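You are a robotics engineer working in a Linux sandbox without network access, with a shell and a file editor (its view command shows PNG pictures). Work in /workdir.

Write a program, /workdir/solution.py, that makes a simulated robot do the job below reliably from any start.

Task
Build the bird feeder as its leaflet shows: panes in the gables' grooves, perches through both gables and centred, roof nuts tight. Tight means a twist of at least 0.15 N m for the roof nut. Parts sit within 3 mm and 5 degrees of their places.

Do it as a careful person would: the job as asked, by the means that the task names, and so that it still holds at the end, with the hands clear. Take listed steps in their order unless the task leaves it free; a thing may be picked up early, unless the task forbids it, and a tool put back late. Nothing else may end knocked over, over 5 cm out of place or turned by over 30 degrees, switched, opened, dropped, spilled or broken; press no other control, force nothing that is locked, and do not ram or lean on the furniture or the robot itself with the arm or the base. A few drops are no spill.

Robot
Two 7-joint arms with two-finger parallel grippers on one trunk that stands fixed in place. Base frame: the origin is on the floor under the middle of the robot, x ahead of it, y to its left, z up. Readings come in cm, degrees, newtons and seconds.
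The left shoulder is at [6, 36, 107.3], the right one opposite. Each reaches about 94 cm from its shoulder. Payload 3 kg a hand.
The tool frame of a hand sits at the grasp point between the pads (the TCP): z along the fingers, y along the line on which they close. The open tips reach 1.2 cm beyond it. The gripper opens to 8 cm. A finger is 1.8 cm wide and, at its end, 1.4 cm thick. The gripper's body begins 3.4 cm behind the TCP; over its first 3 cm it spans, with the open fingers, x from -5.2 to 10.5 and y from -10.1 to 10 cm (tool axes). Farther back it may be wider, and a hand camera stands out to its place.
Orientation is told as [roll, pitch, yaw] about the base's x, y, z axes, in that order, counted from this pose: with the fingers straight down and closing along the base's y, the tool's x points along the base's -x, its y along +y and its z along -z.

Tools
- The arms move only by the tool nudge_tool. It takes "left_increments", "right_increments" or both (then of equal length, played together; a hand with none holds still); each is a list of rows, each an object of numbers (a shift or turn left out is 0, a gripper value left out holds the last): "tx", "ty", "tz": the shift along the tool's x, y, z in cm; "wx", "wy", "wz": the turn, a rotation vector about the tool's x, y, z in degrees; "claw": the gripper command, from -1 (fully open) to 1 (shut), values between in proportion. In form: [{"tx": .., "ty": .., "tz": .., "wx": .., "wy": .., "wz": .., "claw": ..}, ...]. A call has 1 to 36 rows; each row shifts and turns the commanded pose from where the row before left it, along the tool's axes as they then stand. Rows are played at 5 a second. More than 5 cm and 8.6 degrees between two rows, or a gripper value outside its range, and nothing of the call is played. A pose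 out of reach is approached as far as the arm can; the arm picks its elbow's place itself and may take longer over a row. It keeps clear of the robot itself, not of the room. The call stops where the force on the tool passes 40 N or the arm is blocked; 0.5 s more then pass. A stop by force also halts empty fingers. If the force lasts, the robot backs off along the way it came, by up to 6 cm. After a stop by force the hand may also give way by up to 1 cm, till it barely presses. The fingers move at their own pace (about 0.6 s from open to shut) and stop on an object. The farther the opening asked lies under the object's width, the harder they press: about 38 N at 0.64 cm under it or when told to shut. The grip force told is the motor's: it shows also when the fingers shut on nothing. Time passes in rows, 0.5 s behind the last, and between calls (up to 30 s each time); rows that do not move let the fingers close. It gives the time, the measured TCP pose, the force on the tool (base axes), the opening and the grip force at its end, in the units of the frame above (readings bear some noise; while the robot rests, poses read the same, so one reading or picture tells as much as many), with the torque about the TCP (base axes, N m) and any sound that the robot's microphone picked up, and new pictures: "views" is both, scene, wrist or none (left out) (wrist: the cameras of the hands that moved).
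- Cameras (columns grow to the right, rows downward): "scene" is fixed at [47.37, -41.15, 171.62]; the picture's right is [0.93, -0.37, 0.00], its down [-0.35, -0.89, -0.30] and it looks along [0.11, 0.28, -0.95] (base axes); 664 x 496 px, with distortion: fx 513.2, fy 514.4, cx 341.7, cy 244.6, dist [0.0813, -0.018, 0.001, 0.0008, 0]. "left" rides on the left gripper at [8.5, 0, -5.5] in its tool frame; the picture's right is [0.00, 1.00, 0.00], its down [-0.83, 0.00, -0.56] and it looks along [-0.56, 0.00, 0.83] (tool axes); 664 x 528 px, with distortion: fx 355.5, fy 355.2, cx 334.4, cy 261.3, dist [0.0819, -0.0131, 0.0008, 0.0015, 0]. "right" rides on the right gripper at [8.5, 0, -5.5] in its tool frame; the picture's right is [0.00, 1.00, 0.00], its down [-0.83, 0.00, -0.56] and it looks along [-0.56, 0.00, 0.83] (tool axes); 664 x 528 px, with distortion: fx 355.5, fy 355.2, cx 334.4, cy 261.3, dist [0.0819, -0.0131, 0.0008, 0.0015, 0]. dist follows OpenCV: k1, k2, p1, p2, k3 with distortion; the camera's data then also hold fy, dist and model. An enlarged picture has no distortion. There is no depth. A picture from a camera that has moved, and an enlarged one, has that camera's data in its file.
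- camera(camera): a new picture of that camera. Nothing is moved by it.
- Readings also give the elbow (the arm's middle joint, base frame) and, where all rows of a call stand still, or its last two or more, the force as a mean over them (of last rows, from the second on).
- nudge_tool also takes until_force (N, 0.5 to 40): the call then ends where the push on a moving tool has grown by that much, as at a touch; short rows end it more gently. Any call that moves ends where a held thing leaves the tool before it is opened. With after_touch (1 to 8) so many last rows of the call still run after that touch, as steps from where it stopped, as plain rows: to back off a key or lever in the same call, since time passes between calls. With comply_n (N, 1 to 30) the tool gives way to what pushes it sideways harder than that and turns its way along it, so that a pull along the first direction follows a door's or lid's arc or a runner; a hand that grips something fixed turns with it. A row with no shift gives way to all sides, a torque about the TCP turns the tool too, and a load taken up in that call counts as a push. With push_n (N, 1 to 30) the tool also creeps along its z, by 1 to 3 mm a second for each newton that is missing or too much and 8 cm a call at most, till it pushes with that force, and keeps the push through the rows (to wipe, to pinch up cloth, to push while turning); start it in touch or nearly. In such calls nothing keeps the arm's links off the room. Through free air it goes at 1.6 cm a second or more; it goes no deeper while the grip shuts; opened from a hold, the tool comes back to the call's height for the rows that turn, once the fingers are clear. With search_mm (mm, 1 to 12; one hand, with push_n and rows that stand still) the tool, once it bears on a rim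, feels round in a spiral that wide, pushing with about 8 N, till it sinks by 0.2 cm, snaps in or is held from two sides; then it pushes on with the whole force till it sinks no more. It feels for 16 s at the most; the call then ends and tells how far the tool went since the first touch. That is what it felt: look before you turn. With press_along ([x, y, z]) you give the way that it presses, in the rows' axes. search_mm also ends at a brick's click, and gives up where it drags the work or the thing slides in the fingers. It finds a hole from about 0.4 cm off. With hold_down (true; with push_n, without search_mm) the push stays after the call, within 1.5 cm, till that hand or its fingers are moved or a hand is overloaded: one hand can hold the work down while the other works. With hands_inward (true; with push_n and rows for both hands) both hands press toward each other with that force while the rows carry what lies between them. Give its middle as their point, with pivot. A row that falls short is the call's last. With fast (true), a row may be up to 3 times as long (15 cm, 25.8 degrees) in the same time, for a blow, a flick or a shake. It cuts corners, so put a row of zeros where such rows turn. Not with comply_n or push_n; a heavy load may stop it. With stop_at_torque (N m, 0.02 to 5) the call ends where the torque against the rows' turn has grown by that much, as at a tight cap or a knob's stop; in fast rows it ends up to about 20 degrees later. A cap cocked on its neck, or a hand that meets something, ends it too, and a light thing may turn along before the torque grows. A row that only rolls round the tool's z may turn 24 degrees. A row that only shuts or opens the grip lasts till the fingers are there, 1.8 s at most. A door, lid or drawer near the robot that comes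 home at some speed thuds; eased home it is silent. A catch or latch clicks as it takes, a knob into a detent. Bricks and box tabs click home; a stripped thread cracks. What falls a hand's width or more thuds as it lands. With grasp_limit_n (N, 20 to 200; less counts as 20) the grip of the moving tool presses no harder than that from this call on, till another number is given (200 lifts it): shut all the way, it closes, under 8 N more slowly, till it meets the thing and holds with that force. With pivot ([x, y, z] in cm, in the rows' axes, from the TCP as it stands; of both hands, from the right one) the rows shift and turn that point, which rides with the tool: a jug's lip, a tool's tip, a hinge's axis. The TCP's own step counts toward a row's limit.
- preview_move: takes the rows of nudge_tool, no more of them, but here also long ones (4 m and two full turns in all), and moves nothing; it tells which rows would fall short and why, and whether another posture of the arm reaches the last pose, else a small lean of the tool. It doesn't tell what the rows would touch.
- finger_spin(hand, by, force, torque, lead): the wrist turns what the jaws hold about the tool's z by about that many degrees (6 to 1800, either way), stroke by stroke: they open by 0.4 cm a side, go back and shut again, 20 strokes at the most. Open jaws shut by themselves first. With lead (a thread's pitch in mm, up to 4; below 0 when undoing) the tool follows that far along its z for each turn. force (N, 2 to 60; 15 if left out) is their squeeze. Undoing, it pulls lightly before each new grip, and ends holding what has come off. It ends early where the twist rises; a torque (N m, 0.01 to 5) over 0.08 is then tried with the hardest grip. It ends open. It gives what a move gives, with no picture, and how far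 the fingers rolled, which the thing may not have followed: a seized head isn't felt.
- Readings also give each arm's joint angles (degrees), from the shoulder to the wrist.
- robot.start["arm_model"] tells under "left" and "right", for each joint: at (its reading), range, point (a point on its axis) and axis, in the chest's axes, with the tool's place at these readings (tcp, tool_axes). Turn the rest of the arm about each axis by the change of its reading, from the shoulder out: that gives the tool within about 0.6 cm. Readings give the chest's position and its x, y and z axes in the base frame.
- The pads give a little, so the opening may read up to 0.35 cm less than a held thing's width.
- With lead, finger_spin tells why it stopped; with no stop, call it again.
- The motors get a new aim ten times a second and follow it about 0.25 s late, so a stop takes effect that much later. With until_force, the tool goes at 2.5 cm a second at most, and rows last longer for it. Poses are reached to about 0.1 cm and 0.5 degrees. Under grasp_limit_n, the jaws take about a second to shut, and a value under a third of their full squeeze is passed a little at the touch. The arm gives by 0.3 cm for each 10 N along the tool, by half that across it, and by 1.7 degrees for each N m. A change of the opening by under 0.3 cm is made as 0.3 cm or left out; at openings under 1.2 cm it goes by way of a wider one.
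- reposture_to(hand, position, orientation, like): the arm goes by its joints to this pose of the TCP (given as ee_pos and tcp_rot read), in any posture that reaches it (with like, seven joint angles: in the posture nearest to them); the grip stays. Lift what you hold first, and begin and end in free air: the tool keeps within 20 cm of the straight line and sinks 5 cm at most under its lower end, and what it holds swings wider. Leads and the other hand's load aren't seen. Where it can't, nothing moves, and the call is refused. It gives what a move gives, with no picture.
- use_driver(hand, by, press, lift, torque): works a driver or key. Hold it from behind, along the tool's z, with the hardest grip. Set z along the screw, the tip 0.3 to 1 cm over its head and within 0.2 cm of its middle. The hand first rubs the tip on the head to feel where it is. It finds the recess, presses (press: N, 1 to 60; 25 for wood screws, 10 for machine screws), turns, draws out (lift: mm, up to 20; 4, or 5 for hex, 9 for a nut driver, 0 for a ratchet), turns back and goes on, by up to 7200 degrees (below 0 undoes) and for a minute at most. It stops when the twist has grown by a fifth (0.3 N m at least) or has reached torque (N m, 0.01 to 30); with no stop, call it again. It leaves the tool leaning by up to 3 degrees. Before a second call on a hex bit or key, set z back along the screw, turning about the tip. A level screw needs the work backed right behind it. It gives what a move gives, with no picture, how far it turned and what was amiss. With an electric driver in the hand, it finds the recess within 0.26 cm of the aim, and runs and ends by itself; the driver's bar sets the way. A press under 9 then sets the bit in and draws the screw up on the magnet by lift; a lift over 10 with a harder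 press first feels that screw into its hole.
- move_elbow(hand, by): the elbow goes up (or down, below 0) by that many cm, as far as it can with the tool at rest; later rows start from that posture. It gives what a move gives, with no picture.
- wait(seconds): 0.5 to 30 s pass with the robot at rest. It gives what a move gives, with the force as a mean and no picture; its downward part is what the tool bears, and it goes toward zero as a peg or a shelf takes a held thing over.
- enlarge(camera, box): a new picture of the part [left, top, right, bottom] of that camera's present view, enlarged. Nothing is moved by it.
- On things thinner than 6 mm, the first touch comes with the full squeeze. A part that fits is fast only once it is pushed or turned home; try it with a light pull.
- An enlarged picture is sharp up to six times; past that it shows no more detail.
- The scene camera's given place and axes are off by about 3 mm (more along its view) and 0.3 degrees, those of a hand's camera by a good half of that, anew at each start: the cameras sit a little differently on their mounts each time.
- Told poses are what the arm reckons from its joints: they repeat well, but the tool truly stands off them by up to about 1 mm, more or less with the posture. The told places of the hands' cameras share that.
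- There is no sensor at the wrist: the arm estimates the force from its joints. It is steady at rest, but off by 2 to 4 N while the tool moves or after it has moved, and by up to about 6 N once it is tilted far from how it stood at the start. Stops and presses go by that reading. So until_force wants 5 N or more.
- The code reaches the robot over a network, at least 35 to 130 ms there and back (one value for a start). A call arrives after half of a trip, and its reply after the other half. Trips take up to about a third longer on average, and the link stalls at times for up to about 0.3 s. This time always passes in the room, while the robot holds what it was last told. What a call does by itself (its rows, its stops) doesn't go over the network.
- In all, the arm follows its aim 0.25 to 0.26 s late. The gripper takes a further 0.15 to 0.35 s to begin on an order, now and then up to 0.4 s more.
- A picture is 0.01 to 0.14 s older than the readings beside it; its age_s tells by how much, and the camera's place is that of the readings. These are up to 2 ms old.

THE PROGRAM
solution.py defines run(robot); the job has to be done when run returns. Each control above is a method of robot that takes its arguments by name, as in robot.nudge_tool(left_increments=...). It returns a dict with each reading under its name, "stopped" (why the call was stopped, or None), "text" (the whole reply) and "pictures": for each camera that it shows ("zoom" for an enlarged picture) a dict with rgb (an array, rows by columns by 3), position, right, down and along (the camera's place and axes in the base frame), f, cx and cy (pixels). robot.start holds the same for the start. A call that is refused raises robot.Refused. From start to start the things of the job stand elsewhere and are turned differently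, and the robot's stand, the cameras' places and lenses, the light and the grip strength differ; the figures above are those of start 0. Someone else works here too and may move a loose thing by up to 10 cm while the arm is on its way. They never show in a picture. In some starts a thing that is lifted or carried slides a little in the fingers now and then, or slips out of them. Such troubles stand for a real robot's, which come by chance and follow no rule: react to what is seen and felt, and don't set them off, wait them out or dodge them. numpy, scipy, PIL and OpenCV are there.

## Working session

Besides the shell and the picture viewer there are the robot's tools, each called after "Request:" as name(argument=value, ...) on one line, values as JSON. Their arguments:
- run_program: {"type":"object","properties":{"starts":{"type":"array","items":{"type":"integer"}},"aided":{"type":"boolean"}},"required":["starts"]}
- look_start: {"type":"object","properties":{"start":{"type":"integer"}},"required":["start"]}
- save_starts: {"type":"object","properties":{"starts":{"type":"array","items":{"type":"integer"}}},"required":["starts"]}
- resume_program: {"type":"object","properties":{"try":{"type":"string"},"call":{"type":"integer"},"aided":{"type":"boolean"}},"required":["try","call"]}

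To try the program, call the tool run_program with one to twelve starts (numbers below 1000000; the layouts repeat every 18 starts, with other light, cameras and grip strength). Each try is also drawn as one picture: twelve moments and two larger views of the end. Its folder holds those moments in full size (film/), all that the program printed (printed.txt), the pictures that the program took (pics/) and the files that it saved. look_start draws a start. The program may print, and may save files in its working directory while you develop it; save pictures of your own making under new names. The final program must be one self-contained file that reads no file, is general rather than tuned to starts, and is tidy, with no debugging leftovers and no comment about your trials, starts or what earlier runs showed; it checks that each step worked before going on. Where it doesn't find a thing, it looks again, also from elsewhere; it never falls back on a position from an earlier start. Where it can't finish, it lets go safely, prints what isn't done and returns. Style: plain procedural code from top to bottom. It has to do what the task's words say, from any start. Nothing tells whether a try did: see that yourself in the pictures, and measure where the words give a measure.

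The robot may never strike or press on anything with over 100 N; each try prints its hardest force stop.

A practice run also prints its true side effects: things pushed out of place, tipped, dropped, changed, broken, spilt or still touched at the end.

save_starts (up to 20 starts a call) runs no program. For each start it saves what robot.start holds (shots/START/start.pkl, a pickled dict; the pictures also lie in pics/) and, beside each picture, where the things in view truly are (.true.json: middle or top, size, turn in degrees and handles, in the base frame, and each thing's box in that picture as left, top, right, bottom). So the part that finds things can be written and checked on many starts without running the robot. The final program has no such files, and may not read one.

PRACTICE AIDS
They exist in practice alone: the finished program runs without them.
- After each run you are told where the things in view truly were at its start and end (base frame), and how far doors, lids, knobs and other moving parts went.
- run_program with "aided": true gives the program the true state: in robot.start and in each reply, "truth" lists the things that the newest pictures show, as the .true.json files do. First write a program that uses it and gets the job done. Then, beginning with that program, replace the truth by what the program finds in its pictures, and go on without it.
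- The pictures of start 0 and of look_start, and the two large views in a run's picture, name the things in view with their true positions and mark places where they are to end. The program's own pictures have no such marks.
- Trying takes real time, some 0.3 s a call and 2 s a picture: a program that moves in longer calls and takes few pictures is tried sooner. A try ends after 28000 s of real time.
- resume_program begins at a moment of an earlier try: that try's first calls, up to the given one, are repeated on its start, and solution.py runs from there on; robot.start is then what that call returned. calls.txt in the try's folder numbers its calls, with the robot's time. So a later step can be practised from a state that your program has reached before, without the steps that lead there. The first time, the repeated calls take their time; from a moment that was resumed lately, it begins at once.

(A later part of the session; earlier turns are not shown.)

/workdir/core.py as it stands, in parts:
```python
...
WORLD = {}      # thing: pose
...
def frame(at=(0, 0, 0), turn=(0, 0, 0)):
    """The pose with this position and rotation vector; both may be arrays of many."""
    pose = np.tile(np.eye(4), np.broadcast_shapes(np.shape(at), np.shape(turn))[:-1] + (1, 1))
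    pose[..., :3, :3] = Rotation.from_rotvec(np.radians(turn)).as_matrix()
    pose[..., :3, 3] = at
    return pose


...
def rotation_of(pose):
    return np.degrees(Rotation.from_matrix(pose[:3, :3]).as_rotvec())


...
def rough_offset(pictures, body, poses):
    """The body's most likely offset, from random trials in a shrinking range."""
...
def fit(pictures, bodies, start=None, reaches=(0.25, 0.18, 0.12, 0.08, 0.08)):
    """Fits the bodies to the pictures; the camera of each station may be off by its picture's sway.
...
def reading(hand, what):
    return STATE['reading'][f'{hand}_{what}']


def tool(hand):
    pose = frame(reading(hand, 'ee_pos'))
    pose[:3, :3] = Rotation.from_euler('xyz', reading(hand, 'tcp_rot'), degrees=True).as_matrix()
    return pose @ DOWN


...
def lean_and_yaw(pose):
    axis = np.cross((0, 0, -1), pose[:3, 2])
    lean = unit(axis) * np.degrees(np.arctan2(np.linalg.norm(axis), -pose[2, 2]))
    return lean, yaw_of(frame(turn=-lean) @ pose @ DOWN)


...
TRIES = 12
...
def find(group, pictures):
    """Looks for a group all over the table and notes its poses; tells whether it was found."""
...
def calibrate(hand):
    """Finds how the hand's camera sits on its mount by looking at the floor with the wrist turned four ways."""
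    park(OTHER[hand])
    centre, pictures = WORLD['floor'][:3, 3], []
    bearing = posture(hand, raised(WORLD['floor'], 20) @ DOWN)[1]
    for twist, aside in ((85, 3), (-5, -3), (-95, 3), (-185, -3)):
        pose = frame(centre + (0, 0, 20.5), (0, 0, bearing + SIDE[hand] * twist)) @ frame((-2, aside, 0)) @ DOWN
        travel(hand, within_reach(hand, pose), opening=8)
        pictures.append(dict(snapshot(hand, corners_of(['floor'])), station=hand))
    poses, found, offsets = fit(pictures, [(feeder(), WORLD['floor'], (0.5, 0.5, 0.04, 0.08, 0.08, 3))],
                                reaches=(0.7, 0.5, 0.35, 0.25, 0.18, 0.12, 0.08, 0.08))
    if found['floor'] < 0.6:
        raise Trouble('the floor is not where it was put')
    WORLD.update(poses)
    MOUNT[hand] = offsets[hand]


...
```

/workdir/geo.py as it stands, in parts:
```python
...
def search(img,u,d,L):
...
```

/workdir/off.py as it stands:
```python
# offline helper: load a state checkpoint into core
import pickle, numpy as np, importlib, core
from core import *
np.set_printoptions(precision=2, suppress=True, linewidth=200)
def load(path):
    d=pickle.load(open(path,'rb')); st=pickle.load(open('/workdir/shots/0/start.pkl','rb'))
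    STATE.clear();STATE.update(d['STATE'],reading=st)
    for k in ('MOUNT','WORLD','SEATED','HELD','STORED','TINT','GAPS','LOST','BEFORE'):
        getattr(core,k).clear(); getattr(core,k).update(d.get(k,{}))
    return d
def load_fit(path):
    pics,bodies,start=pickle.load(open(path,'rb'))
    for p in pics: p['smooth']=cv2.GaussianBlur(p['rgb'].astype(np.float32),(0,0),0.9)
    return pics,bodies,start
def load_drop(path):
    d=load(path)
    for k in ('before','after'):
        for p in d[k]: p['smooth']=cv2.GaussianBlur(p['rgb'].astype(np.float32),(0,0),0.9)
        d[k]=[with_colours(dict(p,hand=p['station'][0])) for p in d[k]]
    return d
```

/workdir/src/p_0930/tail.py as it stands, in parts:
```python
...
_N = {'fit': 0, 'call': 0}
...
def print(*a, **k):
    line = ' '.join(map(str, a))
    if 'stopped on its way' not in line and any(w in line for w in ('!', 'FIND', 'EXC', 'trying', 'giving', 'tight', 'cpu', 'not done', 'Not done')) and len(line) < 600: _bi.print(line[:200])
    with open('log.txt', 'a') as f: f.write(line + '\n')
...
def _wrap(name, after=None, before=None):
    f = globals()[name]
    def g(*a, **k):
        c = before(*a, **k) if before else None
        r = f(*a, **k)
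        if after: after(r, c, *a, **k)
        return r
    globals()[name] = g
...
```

```bash
cd /workdir; cat > t29.py <<'EOF'
from off import *
import glob,re,sys
def cal(path, spread):
    pics,bodies,start=load_fit(path)
    WORLD.clear(); WORLD.update(start)
    sh=[]
    for p in pics:
        s=rough_offset([p], (['floor'], frame(WORLD['floor'][:3, 3]), np.repeat((spread, 0.01), 3)), WORLD)[:3]
        sh.append(-s @ p['pose'][:3,:3])
    rough=frame(np.mean(sh,axis=0))
    pics2=[dict(p,pose=p['pose']@rough) for p in pics]
    poses,found,off=fit(pics2,bodies,reaches=(0.5, 0.35, 0.25, 0.18, 0.12, 0.08, 0.08))
    m=rough@list(off.values())[0]
    print(path[5:], f"q{found['floor']:.2f}", 'rough',rough[:3,3],'mount',m[:3,3],rotation_of(m),'floor',poses['floor'][:2,3], 'spread', np.std(sh,axis=0))
for n in (7,8,9,10,14,18,19,20,21,22): cal(f'runs/047_start101/fit{n:03d}.pkl',0.4)
for log in sorted(glob.glob('runs/04[0-7]_start*/log.txt')):
    L=open(log).read().split('\n')
    for a,b in zip(L,L[1:]):
        if (' mount ' in b or 'floor is not where it was put' in b) and '101' not in log:
            n=int(re.search(r'fit(\d+)',a).group(1)); print('   was',a[a.find('floor'):][:12],b[b.find('mount'):])
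            try: cal(log.replace('log.txt',f'fit{n:03d}.pkl'),0.4)
            except Exception as e: print(e)
EOF
python t29.py
```

```text
047_start101/fit007.pkl q0.97 rough [-0.07 -0.27 -0.52] mount [-0.08 -0.21 -0.57] [0.11 0.01 0.21] floor [ 62.93 -17.  ] spread [0.05 0.05 0.08]
047_start101/fit008.pkl q0.96 rough [-0.05 -0.27 -0.55] mount [-0.07 -0.2  -0.6 ] [0.13 0.03 0.2 ] floor [ 62.93 -17.  ] spread [0.06 0.04 0.06]
047_start101/fit009.pkl q0.97 rough [-0.06 -0.25 -0.58] mount [-0.11 -0.17 -0.57] [ 0.17  0.15 -0.03] floor [ 62.94 -16.99] spread [0.03 0.01 0.03]
047_start101/fit010.pkl q0.97 rough [-0.05 -0.24 -0.58] mount [-0.06 -0.17 -0.58] [ 0.15 -0.    0.2 ] floor [ 62.93 -16.99] spread [0.06 0.03 0.09]
047_start101/fit014.pkl q0.96 rough [-0.05 -0.26 -0.58] mount [-0.07 -0.19 -0.57] [0.17 0.04 0.16] floor [ 62.94 -17.  ] spread [0.05 0.03 0.06]
047_start101/fit018.pkl q0.96 rough [-0.06 -0.28 -0.54] mount [-0.11 -0.2  -0.56] [ 0.13  0.13 -0.01] floor [ 62.93 -16.99] spread [0.04 0.06 0.06]
047_start101/fit019.pkl q0.96 rough [-0.04 -0.27 -0.58] mount [-0.1  -0.17 -0.57] [0.19 0.13 0.02] floor [ 62.94 -16.99] spread [0.02 0.02 0.05]
047_start101/fit020.pkl q0.96 rough [-0.05 -0.26 -0.57] mount [-0.03 -0.16 -0.57] [ 0.21 -0.08  0.31] floor [ 62.94 -16.99] spread [0.03 0.04 0.06]
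047_start101/fit021.pkl q0.94 rough [-0.06 -0.26 -0.55] mount [-0.09 -0.18 -0.57] [0.15 0.09 0.07] floor [ 62.93 -17.  ] spread [0.13 0.12 0.04]
047_start101/fit022.pkl q0.94 rough [-0.03  0.01  0.02] mount [-0.04 -0.06 -0.01] [-0.2   0.02 -0.12] floor [ 62.96 -16.96] spread [0.39 0.32 0.24]
   was floor q0.94  mount left [-0.03  0.01  0.11] [-0.09  0.14  0.05]
040_start90/fit013.pkl q0.94 rough [0.02 0.03 0.15] mount [-0.03  0.01  0.11] [-0.09  0.14  0.05] floor [ 57.96 -11.97] spread [0.05 0.01 0.09]
   was floor q0.96  mount right [-0.11  0.07  0.11] [ 0.15 -0.06  0.23]
040_start90/fit014.pkl q0.96 rough [-0.13  0.    0.13] mount [-0.11  0.07  0.11] [ 0.15 -0.05  0.23] floor [ 57.99 -11.87] spread [0.07 0.08 0.02]
   was floor q0.93  mount left [-0.03 -0.14 -0.28] [ 0.17 -0.07  0.  ]
040_start92/fit021.pkl q0.93 rough [-0.05 -0.21 -0.34] mount [-0.03 -0.14 -0.28] [ 0.16 -0.07 -0.  ] floor [63.08 -8.94] spread [0.05 0.02 0.06]
   was floor q0.97  mount right [-0.13 -0.07  0.18] [-0.02 -0.03  0.08]
040_start92/fit022.pkl q0.97 rough [-0.14 -0.08  0.24] mount [-0.14 -0.07  0.19] [-0.02 -0.03  0.07] floor [63.11 -8.94] spread [0.02 0.02 0.02]
   was floor q0.93  mount left [-0.15  0.19 -0.37] [ 0.09 -0.03  0.16]
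040_start93/fit011.pkl q0.93 rough [-0.16  0.15 -0.37] mount [-0.15  0.2  -0.38] [ 0.1  -0.03  0.16] floor [ 58.12 -14.05] spread [0.13 0.11 0.09]
   was floor q0.97  mount right [-0.11  0.07 -0.17] [-0.29  0.08 -0.06]
040_start93/fit012.pkl q0.97 rough [-0.09  0.21 -0.19] mount [-0.12  0.08 -0.18] [-0.29  0.08 -0.06] floor [ 58.11 -13.96] spread [0.05 0.08 0.07]
   was floor q0.93  mount left [0.06 0.02 0.22] [-0.02 -0.04  0.33]
040_start94/fit021.pkl q0.93 rough [0.06 0.02 0.23] mount [0.06 0.02 0.22] [-0.02 -0.05  0.33] floor [62.99 -9.94] spread [0.09 0.06 0.05]
   was floor q0.92  mount right [ 0.07  0.06 -0.04] [ 0.12 -0.22  0.17]
040_start94/fit022.pkl q0.92 rough [-0.02  0.01 -0.04] mount [ 0.07  0.06 -0.04] [ 0.12 -0.22  0.16] floor [ 62.99 -10.09] spread [0.09 0.12 0.01]
   was floor q0.93  mount left [-0.04 -0.09 -0.09] [-0.04 -0.02  0.11]
042_start95/fit007.pkl q0.92 rough [-0.04 -0.08 -0.08] mount [-0.04 -0.1  -0.09] [-0.04 -0.02  0.1 ] floor [62.86 -8.02] spread [0.08 0.06 0.07]
   was floor q0.96  mount right [ 0.02 -0.02 -0.12] [ 0.04  0.19 -0.09]
042_start95/fit008.pkl q0.96 rough [ 0.1  -0.05 -0.11] mount [ 0.03 -0.02 -0.12] [ 0.04  0.18 -0.09] floor [62.98 -8.17] spread [0.1  0.1  0.08]
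   was floor q0.94  mount left [ 0.2   0.09 -0.26] [-0.1  -0.01  0.01]
042_start96/fit005.pkl q0.94 rough [ 0.19  0.14 -0.26] mount [ 0.2   0.1  -0.26] [-0.1  -0.01  0.01] floor [ 57.97 -14.11] spread [0.16 0.14 0.1 ]
   was floor q0.96  mount right [-0.23 -0.   -0.62] [0.18 0.03 0.04]
042_start96/fit006.pkl q0.96 rough [-0.22 -0.1  -0.59] mount [-0.23 -0.   -0.63] [0.17 0.04 0.04] floor [ 57.98 -14.11] spread [0.02 0.01 0.01]
   was floor q0.94  mount left [0.14 0.23 0.39] [ 0.11 -0.33  0.15]
042_start97/fit009.pkl q0.94 rough [0.03 0.16 0.38] mount [0.14 0.23 0.39] [ 0.12 -0.33  0.15] floor [ 57.98 -14.08] spread [0.13 0.11 0.07]
   was floor q0.96  mount right [0.12 0.02 0.02] [-0.02  0.09 -0.07]
042_start97/fit010.pkl q0.95 rough [0.15 0.04 0.02] mount [0.13 0.03 0.02] [-0.02  0.09 -0.07] floor [ 57.99 -14.06] spread [0.   0.02 0.02]
   was floor q0.93  mount left [-0.11 -0.01 -0.07] [-0.15  0.32  0.04]
042_start98/fit005.pkl q0.93 rough [ 0.02  0.03 -0.04] mount [-0.11 -0.01 -0.07] [-0.15  0.32  0.04] floor [ 58.03 -13.8 ] spread [0.18 0.15 0.12]
   was floor q0.95  mount right [-0.17  0.1   0.27] [-0.01 -0.05  0.03]
042_start98/fit006.pkl q0.95 rough [-0.19  0.11  0.26] mount [-0.17  0.1   0.27] [-0.   -0.05  0.02] floor [ 58.05 -13.83] spread [0.03 0.02 0.02]
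   was floor q0.95  mount left [-0.03  0.09  0.17] [-0.18 -0.11  0.07]
047_start100/fit007.pkl q0.95 rough [-0.06  0.18  0.19] mount [-0.03  0.1   0.17] [-0.18 -0.11  0.06] floor [58.07 -5.13] spread [0.06 0.05 0.06]
   was floor q0.98  mount right [ 0.02 -0.09  0.33] [ 0.05  0.03 -0.  ]
047_start100/fit008.pkl q0.98 rough [ 0.03 -0.12  0.35] mount [ 0.02 -0.09  0.34] [ 0.05  0.03 -0.  ] floor [58.06 -5.11] spread [0.04 0.02 0.03]
   was floor q0.93  mount left [-0.01  0.16  0.17] [-0.07 -0.01 -0.02]
047_start102/fit005.pkl q0.93 rough [-0.    0.18  0.17] mount [-0.01  0.17  0.16] [-0.06 -0.01 -0.02] floor [ 58.11 -15.04] spread [0.09 0.07 0.07]
   was floor q0.94  mount right [-0.07  0.04  0.04] [0.05 0.12 0.11]
047_start102/fit006.pkl q0.94 rough [-0.03  0.02  0.02] mount [-0.08  0.04  0.04] [0.05 0.12 0.11] floor [ 58.08 -14.96] spread [0.06 0.05 0.05]
   was floor q0.93  mount left [ 0.09  0.   -0.2 ] [-0.19  0.02 -0.15]
047_start103/fit007.pkl q0.93 rough [ 0.09  0.08 -0.17] mount [ 0.09  0.01 -0.2 ] [-0.19  0.02 -0.15] floor [58.08 -3.88] spread [0.12 0.09 0.08]
   was floor q0.97  mount right [-0.05  0.06  0.32] [-0.16 -0.04 -0.04]
047_start103/fit008.pkl q0.97 rough [-0.06  0.12  0.33] mount [-0.05  0.06  0.32] [-0.16 -0.04 -0.04] floor [58.01 -3.85] spread [0.08 0.04 0.02]
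   was floor q0.93  mount left [-0.05  0.15  0.49] [ 0.09 -0.04 -0.05]
047_start104/fit007.pkl q0.93 rough [-0.08  0.11  0.5 ] mount [-0.05  0.15  0.5 ] [ 0.09 -0.04 -0.05] floor [ 57.99 -16.04] spread [0.03 0.03 0.03]
   was floor q0.95  mount right [-0.02 -0.09 -0.21] [-0.09  0.17  0.06]
047_start104/fit008.pkl q0.95 rough [ 0.04 -0.06 -0.15] mount [-0.02 -0.09 -0.21] [-0.09  0.16  0.06] floor [ 58.02 -16.05] spread [0.03 0.01 0.04]
   was floor q0.56  n
047_start99/fit005.pkl q0.91 rough [-0.34 -0.04 -0.08] mount [-0.33 -0.07 -0.07] [-0.05 -0.01 -0.05] floor [ 58.04 -13.88] spread [0.17 0.15 0.1 ]
   was floor q0.89  mount left [-0.31 -0.06 -0.07] [-0.04 -0.04 -0.02]
047_start99/fit006.pkl q0.91 rough [-0.33 -0.04 -0.08] mount [-0.31 -0.07 -0.07] [-0.05 -0.02 -0.03] floor [ 58.04 -13.9 ] spread [0.07 0.05 0.07]
   was floor q0.93  mount right [ 0.17 -0.02  0.15] [ 0.18 -0.13  0.2 ]
047_start99/fit007.pkl q0.93 rough [ 0.13 -0.09  0.14] mount [ 0.17 -0.02  0.16] [ 0.18 -0.13  0.2 ] floor [ 57.99 -13.93] spread [0.03 0.04 0.07]
```

```bash
cd /workdir; grep -n "== perch 1" -A45 runs/047_start103/log.txt | cut -c1-260 | head -90
```

```text
118:[698s c267] == perch 1
119-[712s c272] take perch 1 right cost 1.3 grip [8.3  0.   0.82] lean/yaw [ 0. -0.  0.] 88.0 stretch/q7 [ 39.7 -85.7]
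120-[725s c275]   fit42 perch 1 q0.99 d[0.02 0.13 0.04] [ 0.04 -0.   -0.18] sway 0.01/0.01
121-[737s c281]   took perch 1 gap 0.78 38.3
122-[752s c288]   fit43 perch 1 q0.94 d[-0.05  0.01 -0.05] [-0.01  0.38 -0.12] | floor q0.80 d[ 0.01 -0.1   0.01] [ 0.02 -0.03  0.05] sway 0.01/0.01 0.07/0.07 0.16/0.04
123-[759s c292]   fit44 floor q0.73 d[ 0.12 -0.1   0.01] [ 0.05 -0.    0.02] sway 0.00/0.01
124-[762s c294]   fit45 floor q0.74 d[ 0.12 -0.1   0.01] [0.05 0.   0.03] sway 0.00/0.01
125-[766s c296]   fit46 floor q0.74 d[ 0.13 -0.09  0.01] [0.04 0.   0.05] sway 0.00/0.00
126-[769s c298]   fit47 floor q0.74 d[ 0.12 -0.09  0.  ] [ 0.04  0.02 -0.01] sway 0.00/0.01
127-[772s c300]   fit48 floor q0.72 d[ 0.13 -0.1   0.  ] [ 0.03 -0.01  0.06] sway 0.00/0.00
128-[775s c302]   fit49 floor q0.74 d[ 0.13 -0.1   0.  ] [ 0.04 -0.02  0.07] sway 0.00/0.01
129-[775s c302]   slid: left 0.01 F [-2.2, 1.0, 1.1] off [ 2.61 -0.04  0.02] q [ 47.  24. -12. 138.  59.  18. -19.] pred -19
130-[779s c304]   centre perch 1 [2.6 0.  0. ] [-0.  0.  0.]
131-[802s c313]   ! off goal right [ 55.75 -29.92 101.99] [26. -2.  0.] 85.0 by [ 31.13 105.59] joints [113.  54. -60. 162.  -5. -32. -94.] pred [  43.   -0. -106.]
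132-t: 801.7 left_ee_pos: [44.05, 36.02, 106.04] left_tcp_rot: [0.0, -0.1, -30.3] left_force: [-0.1, 0.0, 1.1] left_wrist_torque: [-0.04, -0.02, 0.19] left_finger_gap: 7.96 left_grasp_force: 0.0 left_joint angles: [-5.1, -29.2, 4.8, 149.2, 2.8, 59.8, -32.6] le
133-[805s c316]   fit50 floor q0.83 d[-0.08 -0.15  0.  ] [ 0.02  0.   -0.35] sway 0.09/0.07 0.05/0.06
134-[805s c316]   fit51 perch 1 q0.39 d[-0.01 -0.01 -0.02] [0.   0.01 0.17] | floor q0.83 d[-0.01 -0.04  0.  ] [-0.   -0.   -0.05] sway 0.03/0.04 0.02/0.04
135-[805s c316]   fit52 perch 1 q0.43 d[-0.59 -0.01 -0.02] [-0.   -0.05  0.2 ] | floor q0.83 d[-0.01 -0.04  0.  ] [-0.   -0.   -0.06] sway 0.04/0.04 0.02/0.04
136-[805s c316]   fit53 perch 1 q0.41 d[-0.63 -0.01 -0.02] [-0.   -0.03  0.2 ] | floor q0.82 d[-0.   -0.04  0.  ] [-0.   -0.   -0.05] sway 0.03/0.04 0.02/0.04
137-the perch is not seen in its seat; trying again
138-[813s c317]   ! off goal right [ 44. -56. 106.] [ 0. -0.  0.] 30.0 by [ 49.47 141.67] joints [112.  50. -61. 164.  -5. -33. -94.] pred [ 39. -28. -58.]
139-t: 812.6 left_ee_pos: [55.71, 22.52, 101.9] left_tcp_rot: [-0.1, -25.4, -85.0] left_force: [-0.6, 2.0, 0.8] left_wrist_torque: [-0.32, -0.06, 0.17] left_finger_gap: 7.96 left_grasp_force: 0.0 left_joint angles: [12.9, -3.8, -3.7, 133.6, 33.3, 48.8, -97.9] 
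140-[828s c321]   elbow right [ 118.   -9. -114.  101.   -7.   87.    6.] [  5.   4.  -6. 101.   0.  87.  -1.]
141-[828s c322]   cand perch 1 [(0.78, array([ 55. , -11.5])), (0.79, array([ 57. , -11.5])), (0.69, array([ 60. , -11.5])), (0.57, array([ 61.5, -11. ]))]
142-[828s c322]   best054 perch 1 share 0.80 [ 55.71 -10.24  77.76] z [ 0.   -0.24  0.97] y [ 0.01 -0.97 -0.24] low 3.30 others [0.74 0.73 0.73 0.72 0.72 0.64 0.63 0.   0.59 0.53 0.51 0.   0.35]
143-[860s c330]   best055 perch 1 share 0.75 [ 55.61 -10.27  77.75] z [-0.01 -0.24  0.97] y [ 0.01 -0.97 -0.24] low 3.20 others [0.6  0.6  0.58]
144-[860s c330]   best056 perch 1 share 0.80 [ 55.61 -10.23  77.71] z [ 0.    0.24 -0.97] y [ 0.01 -0.97 -0.24] low 3.25 others [0.8  0.74 0.74]
145-[860s c330] FIND perch 1 [ 57.92 -10.25] -> (array([ 55.6, -10.2]), 0)
146-[860s c330]   centre perch 1 [ 2.4  -0.01 -0.02] [  -0.2     5.96 -179.38]
147-[905s c341]   fit57 floor q0.54 d[-0.13 -0.07  0.  ] [0.02 0.07 0.09] sway 0.11/0.21 0.08/0.13
148-[905s c341]   fit58 perch 1 q0.67 d[-0.01 -0.   -0.01] [ 0.   -0.13  0.01] | floor q0.78 d[-0.01 -0.01  0.  ] [-0.    0.    0.14] sway 0.09/0.17 0.07/0.12
149-[905s c341]   fit59 perch 1 q0.67 d[-0.02 -0.   -0.  ] [-0.   -0.12 -0.01] | floor q0.78 d[-0.01 -0.01  0.  ] [-0.   -0.    0.14] sway 0.09/0.15 0.07/0.12
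150-[905s c341]   fit60 perch 1 q0.67 d[-0.02 -0.01 -0.01] [ 0.   -0.13  0.01] | floor q0.79 d[-0.01 -0.01  0.  ] [-0.    0.    0.13] sway 0.09/0.17 0.07/0.12
151-[905s c341]   seat perch 1 [-0.01 -0.01 -0.01] [-0.   -0.12 -0.12]
152-[905s c341] == perch 2
153-[924s c345]   elbow right [-71.  15.  79. 101. -13.  88.  10.] [ -4.   4.   4. 101.  -0.  87.   0.]
154-[924s c346] take perch 2 right cost 1.5 grip [8.3  0.   0.82] lean/yaw [-0. -0. -0.] 88.0 stretch/q7 [ 43.8 -86. ]
155-[937s c349]   fit61 perch 2 q0.99 d[0.   0.12 0.05] [ 0.04 -0.   -0.1 ] sway 0.02/0.01
156-[949s c356]   took perch 2 gap 0.75 38.1
157-[968s c364]   fit62 perch 2 q0.90 d[-0.01  0.01  0.05] [-0.    0.54 -0.17] | floor q0.78 d[ 0.   -0.08  0.02] [-0.   -0.05  0.17] sway 0.01/0.01 0.12/0.05 0.07/0.05
158-[968s c364]   fit63 perch 2 q0.90 d[-0.01  0.    0.05] [ 0.01  0.53 -0.19] | floor q0.78 d[ 0.01 -0.07  0.01] [-0.   -0.05  0.18] sway 0.01/0.01 0.12/0.05 0.07/0.04
159-[978s c368]   fit64 floor q0.67 d[ 0.16 -0.04  0.05] [0.01 0.   0.03] sway 0.00/0.00
160-[981s c370]   fit65 floor q0.71 d[ 0.17 -0.05  0.03] [ 0.01  0.01 -0.07] sway 0.00/0.00
161-[985s c372]   fit66 floor q0.67 d[ 0.17 -0.07  0.01] [ 0.01  0.1  -0.33] sway 0.00/0.01
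162-[988s c374]   fit67 floor q0.62 d[ 0.16 -0.06  0.04] [ 0.04  0.13 -0.29] sway 0.00/0.02
163-[991s c376]   fit68 floor q0.63 d[ 0.16 -0.06  0.04] [ 0.03 -0.02  0.08] sway 0.00/0.00
--
240:[1702s c758] == perch 1
241-[1725s c766]   fit114 floor q0.83 d[-0.04  0.07  0.01] [-0.09  0.05 -0.3 ] sway 0.12/0.12 0.09/0.08
242-[1725s c766]   fit115 perch 1 q0.92 d[-0.07  0.01  0.  ] [-0.    0.06  0.2 ] | floor q0.83 d[-0.05  0.03  0.  ] [-0.    0.01  0.02] sway 0.08/0.09 0.05/0.08
243-[1725s c766]   seat perch 1 [-0.12  0.04  0.01] [-0.    0.07  0.18]
244-[1725s c766] == perch 2
245-[1748s c774]   fit116 floor q0.86 d[-0.04  0.07  0.02] [-0.08  0.05 -0.33] sway 0.10/0.08 0.11/0.12
246-[1748s c774]   fit117 perch 2 q0.76 d[-0.02 -0.03  0.01] [-0.   0.2  0.2] | floor q0.89 d[-0.02 -0.04  0.  ] [-0.01  0.    0.04] sway 0.11/0.06 0.04/0.10
247-[1748s c774]   fit118 perch 2 q0.76 d[-0.04 -0.03  0.  ] [-0.    0.21  0.2 ] | floor q0.89 d[-0.   -0.04  0.  ] [-0.01  0.    0.04] sway 0.11/0.06 0.04/0.10
248-[1748s c774]   fit119 perch 2 q0.77 d[-0.04 -0.03  0.  ] [-0.    0.21  0.2 ] | floor q0.89 d[-0.   -0.04  0.  ] [-0.01  0.    0.04] sway 0.11/0.06 0.04/0.10
249-[1748s c774]   seat perch 2 [-0.05 -0.07  0.02] [-0.01  0.19  0.15]
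250-The feeder is built.
251-shares {'rack': [0.89, 0.89, 0.88, 0.88, 0.9, 0.91, 0.9, 0.84, 0.88, 0.86, 0.81, 0.89, 0.97, 0.98, 0.98, 0.97, 0.98, 0.98, 0.97, 0.98, 0.98, 0.97], 'rest': [0.74, 0.75, 0.49, 0.49, 0.73, 0.75, 0.73, 0.74, 0.75, 0.75, 0.75, 0.73, 0.75, 0.76, 0.75, 0.82, 0.8
252-cpu 295 end [1762s c776]
```

```bash
cd /workdir; sed -n 298,322p runs/047_start103/calls.txt | cut -c1-420; sed -n 132p runs/047_start103/log.txt; ls runs/047_start103 | grep -v "^fit\|^best" | head -50
```

```text
298 769.2 s enlarge
299 772.4 s nudge_tool
300 772.5 s enlarge
301 775.0 s nudge_tool
302 775.1 s enlarge
303 776.9 s nudge_tool
304 778.9 s nudge_tool
305 782.0 s nudge_tool
306 789.8 s nudge_tool
307 791.2 s nudge_tool
308 794.5 s nudge_tool
309 795.8 s nudge_tool
310 797.0 s nudge_tool
311 798.2 s nudge_tool
312 799.9 s nudge_tool
313 801.7 s nudge_tool
314 801.8 s enlarge
315 805.1 s nudge_tool
316 805.2 s enlarge
317 812.6 s nudge_tool
318 816.8 s nudge_tool
319 816.9 s enlarge
320 823.9 s nudge_tool
321 828.0 s reposture_to
322 828.1 s enlarge
t: 801.7 left_ee_pos: [44.05, 36.02, 106.04] left_tcp_rot: [0.0, -0.1, -30.3] left_force: [-0.1, 0.0, 1.1] left_wrist_torque: [-0.04, -0.02, 0.19] left_finger_gap: 7.96 left_grasp_force: 0.0 left_joint angles: [-5.1, -29.2, 4.8, 149.2, 2.8, 59.8, -32.6] left_elbow: [-2.1, 34.61, 138.9] right_ee_pos: [41.42, -11.78, 81.15] right_tcp_rot: [-8.7, 43.5, 168.4] right_force: [-0.6, -0.4, -1.3] right_wrist_torque: [-0.19, 0.07, 0.02] right_finger_gap: 7.99 right_grasp_force: 0.0 right_joint angles: [11                                                                                                    
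calls.txt
film
film.png
find330_perch1.pkl
find5_bar.pkl
log.txt
pics
printed.txt
solution.py
state_bar.pkl
state_calibrate_both.pkl
state_fence1.pkl
state_fence2.pkl
state_gable1.pkl
state_gable2.pkl
state_nut1.pkl
state_nut2.pkl
state_pane1.pkl
state_pane2.pkl
state_perch1.pkl
state_perch2.pkl
state_ramp.pkl
state_roof.pkl
state_set_up_floor.pkl
state_site.pkl
```

```bash
cd /workdir; grep -H "off goal" runs/0[34]*/log.txt | cut -c1-230 | tail -40; python - <<'EOF'
import pickle
st=pickle.load(open('/workdir/shots/0/start.pkl','rb'))
print([ (j['range']) for j in st['arm_model']['right']['joints']] if 'joints' in st['arm_model']['right'] else st['arm_model']['right'])
EOF
```

```text
runs/039_start91/log.txt:[124s c36]   ! off goal right [ 62.4 -12.   90.3] [ 0. -0.  0.] 90.0 by [3.06 1.31] joints [ 15.  27.   8. 106.  -5.  47. -64.] pred [ 53.  23. -67.]
runs/039_start91/log.txt:[349s c123]   ! off goal right [ 52.  -25.   77.9] [ 0. -0.  0.] 0.0 by [13.74 31.  ] joints [  0.  22.  12. 122.  -8.  37.  49.] pred [39. 13. 13.]
runs/039_start91/log.txt:[997s c387]   ! off goal right [32.11 -3.39 78.58] [-14.   1.   0.] -4.0 by [28.12 61.67] joints [ 22.  -4.  -3. 147.  -7.  38.  89.] pred [38. 52. 70.]
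runs/039_start91/log.txt:[1285s c487]   ! off goal right [ 58.08 -11.68  93.9 ] [ 0. -0.  0.] -3.0 by [30.6  83.84] joints [  8.  31. -10.  89.   6.  60.  83.] pred [49. 25. 28.]
runs/039_start91/log.txt:[1508s c563]   ! off goal right [ 62.39 -11.75  93.67] [-0. -0. -0.] 51.0 by [16.77 29.28] joints [  1.  -1.  12. 141.   0.  40. -67.] pred [ 53.  23. -28.]
runs/039_start91/log.txt:[1827s c748]   ! off goal right [ 62.02 -13.    93.67] [ 0. -0.  0.] 44.0 by [ 29.23 119.25] joints [   2.   -2.   -7.  149.   -1.   33. -167.] pred [ 52.  22. -21.]
runs/039_start92/log.txt:[66s c18]   ! off goal right [ 65.   -44.    77.38] [-0.  0.  0.] -90.0 by [ 26.62 143.7 ] joints [  15.   28.    4.  127.   -3.   24. -106.] pred [52. -8. 82.]
runs/039_start92/log.txt:[179s c55]   ! off goal right [ 62.4 -12.   90.3] [ 0. -0.  0.] 90.0 by [ 4.41 38.1 ] joints [ -5.  31.  29. 104. -19.  50. -19.] pred [ 53.  23. -67.]
runs/039_start92/log.txt:[183s c56]   ! off goal right [ 62.4 -12.   90.3] [ 0. -0.  0.] 90.0 by [1.17 1.02] joints [-12.  28.  38. 112. -24.  47. -52.] pred [ 53.  23. -67.]
runs/039_start92/log.txt:[185s c57]   ! off goal right [ 62.4 -12.   90.3] [ 0. -0.  0.] 90.0 by [0.9  0.73] joints [-12.  28.  38. 112. -23.  47. -52.] pred [ 53.  23. -67.]
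runs/039_start93/log.txt:[81s c25]   ! off goal right [ 80.  -21.   77.9] [ 0. -0.  0.] 20.0 by [17.8 12. ] joints [  7.  32.  10.  94.  -7.  54. -12.] pred [67. 11. -9.]
runs/040_start90/log.txt:[54s c14]   ! off goal right [ 79.  -27.   78.4] [ 0. -0.  0.] -90.0 by [22.2 73. ] joints [ 12.  19.   2. 113.  -1.  48.  33.] pred [65.  7. 97.]
runs/040_start90/log.txt:[169s c48]   ! off goal right [ 62.4 -12.   90.3] [ 0. -0.  0.] 90.0 by [ 5.46 37.1 ] joints [ 11.  27.   9. 107.  -6.  47. -31.] pred [ 53.  23. -67.]
runs/040_start90/log.txt:[380s c118]   ! off goal right [ 56.54 -11.97  93.42] [0. 0. 0.] 0.0 by [25.95 80.89] joints [  7.  16.  -8. 120.   3.  44.  78.] pred [48. 25. 25.]
runs/040_start90/log.txt:[535s c170]   ! off goal right [ 65.  -26.   77.9] [ 0. -0.  0.] 0.0 by [15.48 41.4 ] joints [  3.  10.  13. 137.  -4.  33. -23.] pred [52. 10. 10.]
runs/040_start90/log.txt:[1034s c367]   ! off goal right [31.54 -5.41 78.57] [-14.  -0.  -0.] 1.0 by [21.98 46.03] joints [ 31.  -7.  -4. 151. -11.  40.  80.] pred [36. 51. 68.]
runs/040_start92/log.txt:[62s c18]   ! off goal right [ 65.   -44.    77.38] [ 0. -0.  0.] 90.0 by [22.8 81.3] joints [  8.  29.   6. 127.  -7.  24.  11.] pred [ 52.  -8. -98.]
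runs/040_start92/log.txt:[211s c65]   ! off goal right [52.   5.  77.9] [ 0. -0.  0.] 0.0 by [10.63 15.5 ] joints [ 20.  29.  13. 123. -13.  29.  26.] pred [53. 42. 42.]
runs/040_start92/log.txt:[312s c103]   ! off goal right [67.4 -9.  90.3] [ 0. -0.  0.] 90.0 by [ 4.84 37.8 ] joints [ 13.  32.  10.  94.  -6.  55. -27.] pred [ 58.  24. -66.]
runs/040_start92/log.txt:[518s c173]   ! off goal right [64.51 -8.99 93.17] [ 0. -0.  0.] 180.0 by [17.76 68.54] joints [ -5.  17.  14. 119.  -6.  46. -98.] pred [  56.   25. -155.]
runs/040_start92/log.txt:[696s c234]   ! off goal right [ 77.  -21.   77.9] [ 0. -0.  0.] 60.0 by [35.3 22.4] joints [ 12.  13.  24. 126.  -8.  43. -41.] pred [ 64.  12. -48.]
runs/040_start92/log.txt:[1190s c431]   ! off goal right [36.87 -1.93 78.57] [-14.   0.   0.] 179.0 by [ 43.79 110.  ] joints [ 14.   8. -19. 140.   4.  32.  63.] pred [  42.   49. -115.]
runs/040_start92/log.txt:[1371s c499]   ! off goal right [ 36.69 -15.15  78.58] [14. -0.  0.] -1.0 by [13.4  38.89] joints [ 13.   2.   8. 152.  15.  24.  47.] pred [ 36.  41. -61.]
runs/040_start92/log.txt:[1545s c559]   ! off goal right [63.17 -8.93 93.91] [-0. -0. -0.] -1.0 by [29.66 85.34] joints [  9.  33. -10.  87.   6.  61.  83.] pred [55. 25. 26.]
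runs/040_start93/log.txt:[96s c31]   ! off goal right [ 80.  -21.   77.9] [ 0. -0.  0.] 20.0 by [ 23.72 111.5 ] joints [-12.  26.  36. 110. -20.  49. -97.] pred [67. 11. -9.]
runs/040_start93/log.txt:[772s c286]   ! off goal right [31.8  -7.05 78.57] [-14.   0.   0.] 180.0 by [33.98 97.28] joints [  0.   3.   8. 140.  -1.  37. -74.] pred [  35.   49. -112.]
runs/040_start93/log.txt:[958s c355]   ! off goal right [ 31.68 -20.27  78.58] [14. -0.  0.] -1.0 by [23.39 52.62] joints [ -7.  -0.   6. 154.  13.  26. -63.] pred [ 31.  39. -78.]
runs/040_start93/log.txt:[1136s c418]   ! off goal right [ 58.19 -13.94  93.9 ] [-0.  0.  0.] -0.0 by [21.66 63.91] joints [  9.  22.  -6. 103.   3.  54.  67.] pred [48. 23. 23.]
runs/040_start93/log.txt:[1355s c497]   ! off goal right [ 53.79 -13.72  93.67] [-0. -0. -0.] 55.0 by [22.17 28.4 ] joints [ 23.  39.  -9.  78.   6.  64. -13.] pred [ 45.  25. -30.]
runs/040_start94/log.txt:[90s c31]   ! off goal right [ 67.  -24.   77.9] [ 0. -0.  0.] 0.0 by [13.04 41.3 ] joints [  3.  39.  20. 110. -22.  35.  -4.] pred [54. 11. 11.]
runs/040_start94/log.txt:[202s c72]   ! off goal right [ 82.92 -22.87  77.83] [-13.  -7.  -0.] 120.0 by [ 27.29 165.85] joints [ -2.  19.  21. 118.  12.  45.  82.] pred [ 68.  12. -96.]
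runs/040_start94/log.txt:[307s c111]   ! off goal right [ 67.4 -10.   90.3] [ 0. -0.  0.] 90.0 by [ 8.7 77.4] joints [ 8. 30. 14. 91. -8. 60. 11.] pred [ 58.  23. -67.]
runs/045_start97/log.txt:[1743s c592]   ! off goal right [ 40.14 -23.59  77.69] [  4. -48.   0.] -175.0 by [ 9.89 23.09] joints [ -44.  -92.  111.  169.  143.   62. -208.] pred [28. 25. -2.]
runs/045_start97/log.txt:[1790s c605]   ! off goal right [ 40.53 -23.51  77.68] [  4. -48.   0.] -175.0 by [10.85 22.74] joints [ -44.  -92.  108.  169.  140.   63. -209.] pred [29. 24. -2.]
runs/045_start97/log.txt:[1837s c618]   ! off goal right [ 40.14 -23.55  77.68] [  4. -48.   0.] -175.0 by [ 9.91 22.6 ] joints [ -44.  -92.  111.  169.  143.   62. -209.] pred [28. 25. -2.]
runs/045_start97/log.txt:[1885s c632]   ! off goal right [ 40.13 -23.55  77.68] [  4. -48.   0.] -175.0 by [ 9.9  23.05] joints [ -44.  -92.  111.  169.  143.   62. -209.] pred [28. 25. -2.]
runs/045_start97/log.txt:[1931s c645]   ! off goal right [ 40.1  -23.55  77.68] [  4. -48.   0.] -175.0 by [ 9.87 23.07] joints [ -44.  -92.  111.  169.  143.   62. -209.] pred [28. 25. -2.]
runs/045_start97/log.txt:[1977s c659]   ! off goal right [ 40.12 -23.57  77.69] [  4. -48.   0.] -175.0 by [ 9.96 22.77] joints [ -44.  -92.  111.  169.  143.   62. -209.] pred [28. 25. -2.]
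runs/047_start103/log.txt:[802s c313]   ! off goal right [ 55.75 -29.92 101.99] [26. -2.  0.] 85.0 by [ 31.13 105.59] joints [113.  54. -60. 162.  -5. -32. -94.] pred [  43.   -0. -106.]
runs/047_start103/log.txt:[813s c317]   ! off goal right [ 44. -56. 106.] [ 0. -0.  0.] 30.0 by [ 49.47 141.67] joints [112.  50. -61. 164.  -5. -33. -94.] pred [ 39. -28. -58.]
{'at': [2.62, -32.97, 4.54, 150.79, 2.82, 62.18, 5.1], 'range': [[-164.0, 164.0], [-99.0, 99.0], [-164.0, 164.0], [6.0, 174.0], [-164.0, 164.0], [-33.0, 179.0], [-209.0, 119.0]], 'point': [[6.0, -36.0, 0.0], [6.0, -36.0, 0.0], [-11.18, -36.79, 26.51], [-4.31, -35.82, 30.99], [33.3, -32.04, 20.32], [33.3, -32.04, 20.32], [42.05, -31.25, 9.61]], 'axis': [[0.0, 0.0, 1.0], [-0.0457, 0.999, 0.0], [-0.5436, -0.0249, 0.839], [-0.1119, 0.9928, -0.0431], [0.8804, 0.079, -0.4675], [-0.0891, 0.996, 0.0005], [-0.001, 0.0004, -1.0]], 'slides': [False, False, False, False, False, False, False], 'tcp': [42.04, -31.25, -0.39], 'tool_axes': [[-1.0, -0.0002, 0.001], [-0.0002, 1.0, 0.0004], [-0.001, 0.0004, -1.0]]}
```

```bash
cd /workdir; grep -h -B1 "centre perch . \[2.6" runs/0[34]*/log.txt | grep slid | sed 's/.* q \[/[/' | sort -k6 -n | awk '{print}' | head -100 | column -c 200
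```

```text
bash: column: command not found
```

```bash
cd /workdir; grep -H "tight " runs/047*/log.txt | cut -c1-150; grep -H -A14 "== perch 1" runs/047_start104/log.txt | grep -v "  fit" | cut -c1-200; grep -H "seat perch\|centre\|trying" runs/047_start104/log.txt | cut -c1-160
```

```text
runs/047_start100/log.txt:[1288s c547]   tight .------T-.D10 39.7
runs/047_start100/log.txt:[1548s c714]   tight .------T-T-T-D14 39.7
runs/047_start100/log.txt:[1603s c745]   tight TS.-D14 39.7
runs/047_start101/log.txt:[1882s c757]   tight .------T-.------.---D11 27.8
runs/047_start101/log.txt:[2122s c896]   tight .----SD4 27.8
runs/047_start101/log.txt:[2206s c953]   tight .------T-.-----D14 27.8
runs/047_start102/log.txt:[1304s c579]   tight .------T-T-T-T- 34.8
runs/047_start102/log.txt:[1527s c717]   tight .-----D7 34.8
runs/047_start102/log.txt:[1597s c764]   tight TST-T-T- 34.8
runs/047_start103/log.txt:[1413s c587]   tight .------D14 38.6
runs/047_start103/log.txt:[1646s c731]   tight .------D6 38.8
runs/047_start103/log.txt:[1695s c754]   tight T-D13 38.8
runs/047_start104/log.txt:[1406s c596]   tight .------.----D5 27.8
runs/047_start104/log.txt:[1638s c738]   tight .------D18 27.9
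runs/047_start104/log.txt:[1686s c761]   tight T-D8 27.9
runs/047_start99/log.txt:[1505s c635]   tight T-.------T-D16 40.6
runs/047_start99/log.txt:[1755s c792]   tight .------T-T-D14 40.8
runs/047_start99/log.txt:[1801s c815]   tight T-D10 40.8
runs/047_start104/log.txt:[718s c270] == perch 1
runs/047_start104/log.txt-[728s c272]   elbow left [-12.  22.  47.  85.  -9.  90.  34.] [24. 16.  2. 85.  5. 90. 25.]
runs/047_start104/log.txt-[732s c275] take perch 1 right cost 1.2 grip [8.3  0.   0.82] lean/yaw [-0. -0. -0.] 97.0 stretch/q7 [  39.1 -100. ]
runs/047_start104/log.txt-[753s c283]   took perch 1 gap 0.78 27.0
runs/047_start104/log.txt-[794s c304]   slid: left 0.01 F [-1.2, 1.8, 2.5] off [ 2.62  0.04 -0.04] q [  26.   26.    8.  131.  -27.   35. -123.] pred -127
runs/047_start104/log.txt-[798s c306]   centre perch 1 [2.6 0.  0. ] [-0.  0.  0.]
--
runs/047_start104/log.txt:[1693s c765] == perch 1
runs/047_start104/log.txt-[1716s c773]   seat perch 1 [ 0.01 -0.02 -0.  ] [-0.    0.1  -0.25]
runs/047_start104/log.txt-[1716s c773] == perch 2
runs/047_start104/log.txt-[1744s c781]   seat perch 2 [-0.17  0.01 -0.  ] [-0.    0.03 -0.14]
runs/047_start104/log.txt-[1744s c781]   centre perch 2 [-0.17  0.    0.  ] [-0. -0. -0.]
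runs/047_start104/log.txt-the perch is 2 mm and 0 degrees off its place; trying again
runs/047_start104/log.txt:the ramp had to be set up first; trying again
runs/047_start104/log.txt:[798s c306]   centre perch 1 [2.6 0.  0. ] [-0.  0.  0.]
runs/047_start104/log.txt:[826s c317]   seat perch 1 [-0.2   0.04 -0.  ] [-0.   -0.09  0.29]
runs/047_start104/log.txt:[826s c317]   centre perch 1 [-0.2  0.   0. ] [-0.  0.  0.]
runs/047_start104/log.txt:the perch is 2 mm and 0 degrees off its place; trying again
runs/047_start104/log.txt:[888s c336]   seat perch 1 [ 0.    0.05 -0.01] [-0.01 -0.16 -0.08]
runs/047_start104/log.txt:[971s c373]   centre perch 2 [2.6 0.  0. ] [ 0. -0. -0.]
runs/047_start104/log.txt:[1009s c386]   seat perch 2 [-0.   -0.02 -0.02] [-0.01 -0.18 -0.18]
runs/047_start104/log.txt:[1716s c773]   seat perch 1 [ 0.01 -0.02 -0.  ] [-0.    0.1  -0.25]
runs/047_start104/log.txt:[1744s c781]   seat perch 2 [-0.17  0.01 -0.  ] [-0.    0.03 -0.14]
runs/047_start104/log.txt:[1744s c781]   centre perch 2 [-0.17  0.    0.  ] [-0. -0. -0.]
runs/047_start104/log.txt:the perch is 2 mm and 0 degrees off its place; trying again
runs/047_start104/log.txt:[1794s c799]   seat perch 2 [-0.07  0.05  0.  ] [-0.    0.02  0.06]
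```

```bash
cd /workdir; grep -h -B1 "centre perch . \[2.6" runs/0[34]*/log.txt | grep slid | sed 's/.* q \[//; s/\].*//' | sort -k6 -n | paste - - - 
```

```text
 -1.  20.  20. 148.  39.  11. -21.	  6.  19.  15. 147.  43.  12. -22.	 47.  24. -12. 138.  59.  18. -19.
 36.  26.   0. 130. -21.  34.  54.	  26.   26.    8.  131.  -27.   35. -123.	  15.   29.   20.  127.  -35.   40. -116.
   7.   32.   24.  123.  -40.   41. -119.	 32.  35.  14. 114. -27.  45.  65.	
```

```bash
cd /workdir; cat mk.py xr.py ed.py; cat > x7.py <<'EOF'
_STEPS=['perch 1']; TRIES=1
_play2 = play
def play(hand, poses, opening=None, **options):
    if _N.get('cp') and len(poses) > 20:
        for i in range(0, len(poses), 3):
            r = _play2(hand, poses[i:i+3], opening, **options)
            _bi.print(hand, np.round(reading(hand, 'ee_pos')), *map(np.round, lean_and_yaw(tool(hand))), np.round(reading(hand, 'joint angles')), np.round(reading(hand, 'elbow')))
            if r: return r
        return False
    r = _play2(hand, poses, opening, **options)
    if _N.get('cp'): _bi.print('  ', hand, r, np.round(reading(hand, 'ee_pos')), np.round(reading(hand, 'joint angles')))
    return r
_wrap('centre_perch', lambda *a: _N.update(cp=0), lambda *a: _N.update(cp=1))
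EOF
python mk.py runs/047_start103/state_perch1.pkl x7.py
```

```text
import sys,glob,pickle
core=''.join(open(f).read() for f in sorted(glob.glob('/workdir/p/[0-9]*.py')))
open('/workdir/core.py','w').write(core)
out=core
if 'final' not in sys.argv:
    out+=open('/workdir/p/tail.py').read()
    for a in sys.argv[1:]:
        if a.endswith('.pkl'):
            d=pickle.load(open(a,'rb'));st=pickle.load(open('/workdir/shots/0/start.pkl','rb'))
            for p in st['pictures'].values(): p['rgb']=p['rgb'][...,:0]
            d['start']={k:st[k] for k in ('pictures','chest position')};out+=f'_RESUME = {pickle.dumps(d)!r}\n';print('resume at call',d['call'],d['step'])
        elif a.endswith('.py'): out+=open(a).read()
open('/workdir/solution.py','w').write(out)
compile(out,'s','exec');print(len(core.split('\n')),'lines')
_STEPS=['roof','perch 2']; TRIES=6
G,V,M,J,T=('p/10_geometry.py','p/20_vision.py','p/30_motion.py','p/40_job.py','p/tail.py')
def sub(path, old, new, count=1):
    s=open(path).read(); assert s.count(old)>=1, old; open(path,'w').write(s.replace(old,new,count))
def between(path, a, b, new):
    s=open(path).read(); i=s.index(a); j=s.index(b,i) if b else len(s); open(path,'w').write(s[:i]+new+s[j:])
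resume at call 267 perch 1
2043 lines
```

Request:
resume_program(try="047_start103", call=267)

```text
start 103: the program ran to its end; ended at 827 s after 64 calls; force stops 0; side effects: none; picture: runs/048_start103/film.png
truly, at the start (base frame, cm): feeder floor middle [70.6, -8.7, 82.3], turned -96.0 degrees; gable middle [71.1, 14.3, 80.6], turned 1.0 degrees; seed fence middle [52.4, 13.9, 76.2], turned -89.0 degrees; window pane middle [61.1, 14.1, 78.1], turned -89.0 degrees; perch middle [53.6, -25.7, 75.6], turned -92.0 degrees; gable middle [77.1, 14.4, 80.6], turned 1.0 degrees; seed fence middle [56.6, 14.0, 76.2], turned -89.0 degrees; window pane middle [65.7, 14.2, 78.1], turned -89.0 degrees; perch middle [57.8, -25.9, 75.6], turned -92.0 degrees; seed ramp middle [63.5, -30.1, 75.0], turned -88.0 degrees; roof middle [75.4, -33.2, 76.6], turned -88.0 degrees; hanger bar middle [58.3, -3.2, 76.0], turned -68.0 degrees; roof nut middle [82.8, -11.4, 74.9], turned 65.0 degrees; roof nut middle [56.4, -12.2, 74.9], turned 157.0 degrees; board rack middle [64.7, 14.2, 75.5], turned -89.0 degrees; dowel rest middle [55.7, -25.8, 74.8], turned -92.0 degrees
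truly, at the end (base frame, cm): feeder floor middle [58.0, -3.8, 82.3], turned 0.0 degrees; gable middle [64.8, -3.9, 80.8], turned 0.0 degrees; seed fence middle [58.1, 0.8, 76.4], turned 180.0 degrees; window pane middle [58.0, -6.4, 81.9], turned 180.0 degrees; perch middle [58.0, -10.2, 77.7], turned 179.0 degrees; gable middle [51.2, -3.7, 80.8], turned -180.0 degrees; seed fence middle [58.0, -8.4, 76.4], turned -180.0 degrees; window pane middle [58.0, -1.2, 81.9], turned 179.0 degrees; perch middle [57.8, -25.9, 75.6], turned -92.0 degrees; seed ramp middle [58.0, -3.8, 77.0], turned -1.0 degrees; roof middle [75.4, -33.2, 76.6], turned -88.0 degrees; hanger bar middle [58.8, -42.9, 76.0], turned -44.0 degrees; roof nut middle [72.0, -16.1, 74.9], turned 49.0 degrees; roof nut middle [81.1, -17.0, 74.9], turned 153.0 degrees; dowel rest middle [55.7, -25.8, 74.8], turned -92.0 degrees; board rack middle [64.8, 14.2, 75.5], turned -88.0 degrees
   left False [ 44.  36. 106.] [ -6. -29.   6. 149.   4.  60. -33.]
right [ 44. -10.  84.] [14. -0.  0.] -0.0 [ 54.  13. -17. 146.  50.  19.  -9.] [ 17. -26. 136.]
right [ 44. -10.  84.] [14. -1.  0.] 4.0 [ 54.  12. -16. 146.  49.  18. -13.] [ 16. -26. 136.]
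right [ 44. -10.  84.] [13. -5.  0.] 18.0 [ 53.  12. -13. 148.  50.  12. -26.] [ 16. -26. 137.]
right [ 43. -10.  84.] [ 11. -11.   0.] 39.0 [ 49.  12.  -6. 150.  52.   3. -48.] [ 16. -25. 136.]
right [ 43. -10.  84.] [  9. -17.   0.] 61.0 [ 44.  14.   2. 153.  47.  -8. -63.] [ 17. -25. 136.]
right [ 43. -10.  83.] [  7. -22.   0.] 83.0 [ 55.  15.  -8. 155.  40. -14. -76.] [ 16. -23. 136.]
right [ 42. -10.  84.] [  6. -28.   0.] 105.0 [ 61.  18. -11. 157.  42. -22. -96.] [ 16. -22. 135.]
right [ 42. -10.  84.] [  4. -34.   0.] 126.0 [  71.   22.  -17.  157.   43.  -28. -113.] [ 15. -19. 134.]
right [ 42. -10.  84.] [  2. -39.   0.] 148.0 [  80.   27.  -23.  157.   45.  -33. -131.] [ 13. -16. 132.]
right [ 41. -10.  84.] [  1. -45.   0.] 167.0 [  98.   35.  -38.  159.   40.  -33. -137.] [  8. -12. 130.]
right [ 41. -10.  84.] [ -0. -47.  -0.] 178.0 [ 104.   39.  -41.  159.   41.  -33. -144.] [  5. -11. 128.]
right [ 41. -10.  82.] [  0. -48.   0.] -180.0 [ 107.   45.  -44.  159.   31.  -33. -133.] [  4.  -9. 125.]
right [ 41. -10.  78.] [ -0. -48.  -0.] -180.0 [ 110.   58.  -47.  157.   17.  -33. -112.] [  1.  -6. 119.]
right [ 41. -10.  78.] [ -0. -48.  -0.] -180.0 [ 110.   58.  -47.  157.   17.  -33. -112.] [  1.  -6. 119.]
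   right False [ 46. -10.  78.] [107.  65. -55. 152.  -1. -32. -99.]
   right False [ 49. -10.  78.] [103.  66. -56. 148.  -4. -33. -98.]
   right False [ 43. -10.  78.] [113.  64. -54. 156.   3. -32. -98.]
[812s c326]   ! off goal right [ 55.73 -29.93 101.99] [26. -2.  0.] 85.0 by [ 30.73 108.75] joints [111.  56. -60. 159.  -4. -32. -97.] pred [  43.   -0. -106.]
Not done []
[827s c331]   ! off goal right [ 44. -56. 106.] [ 0. -0.  0.] 30.0 by [ 49.81 143.82] joints [110.  52. -60. 161.  -4. -33. -97.] pred [ 39. -28. -58.]
cpu 23 end [827s c331]
```

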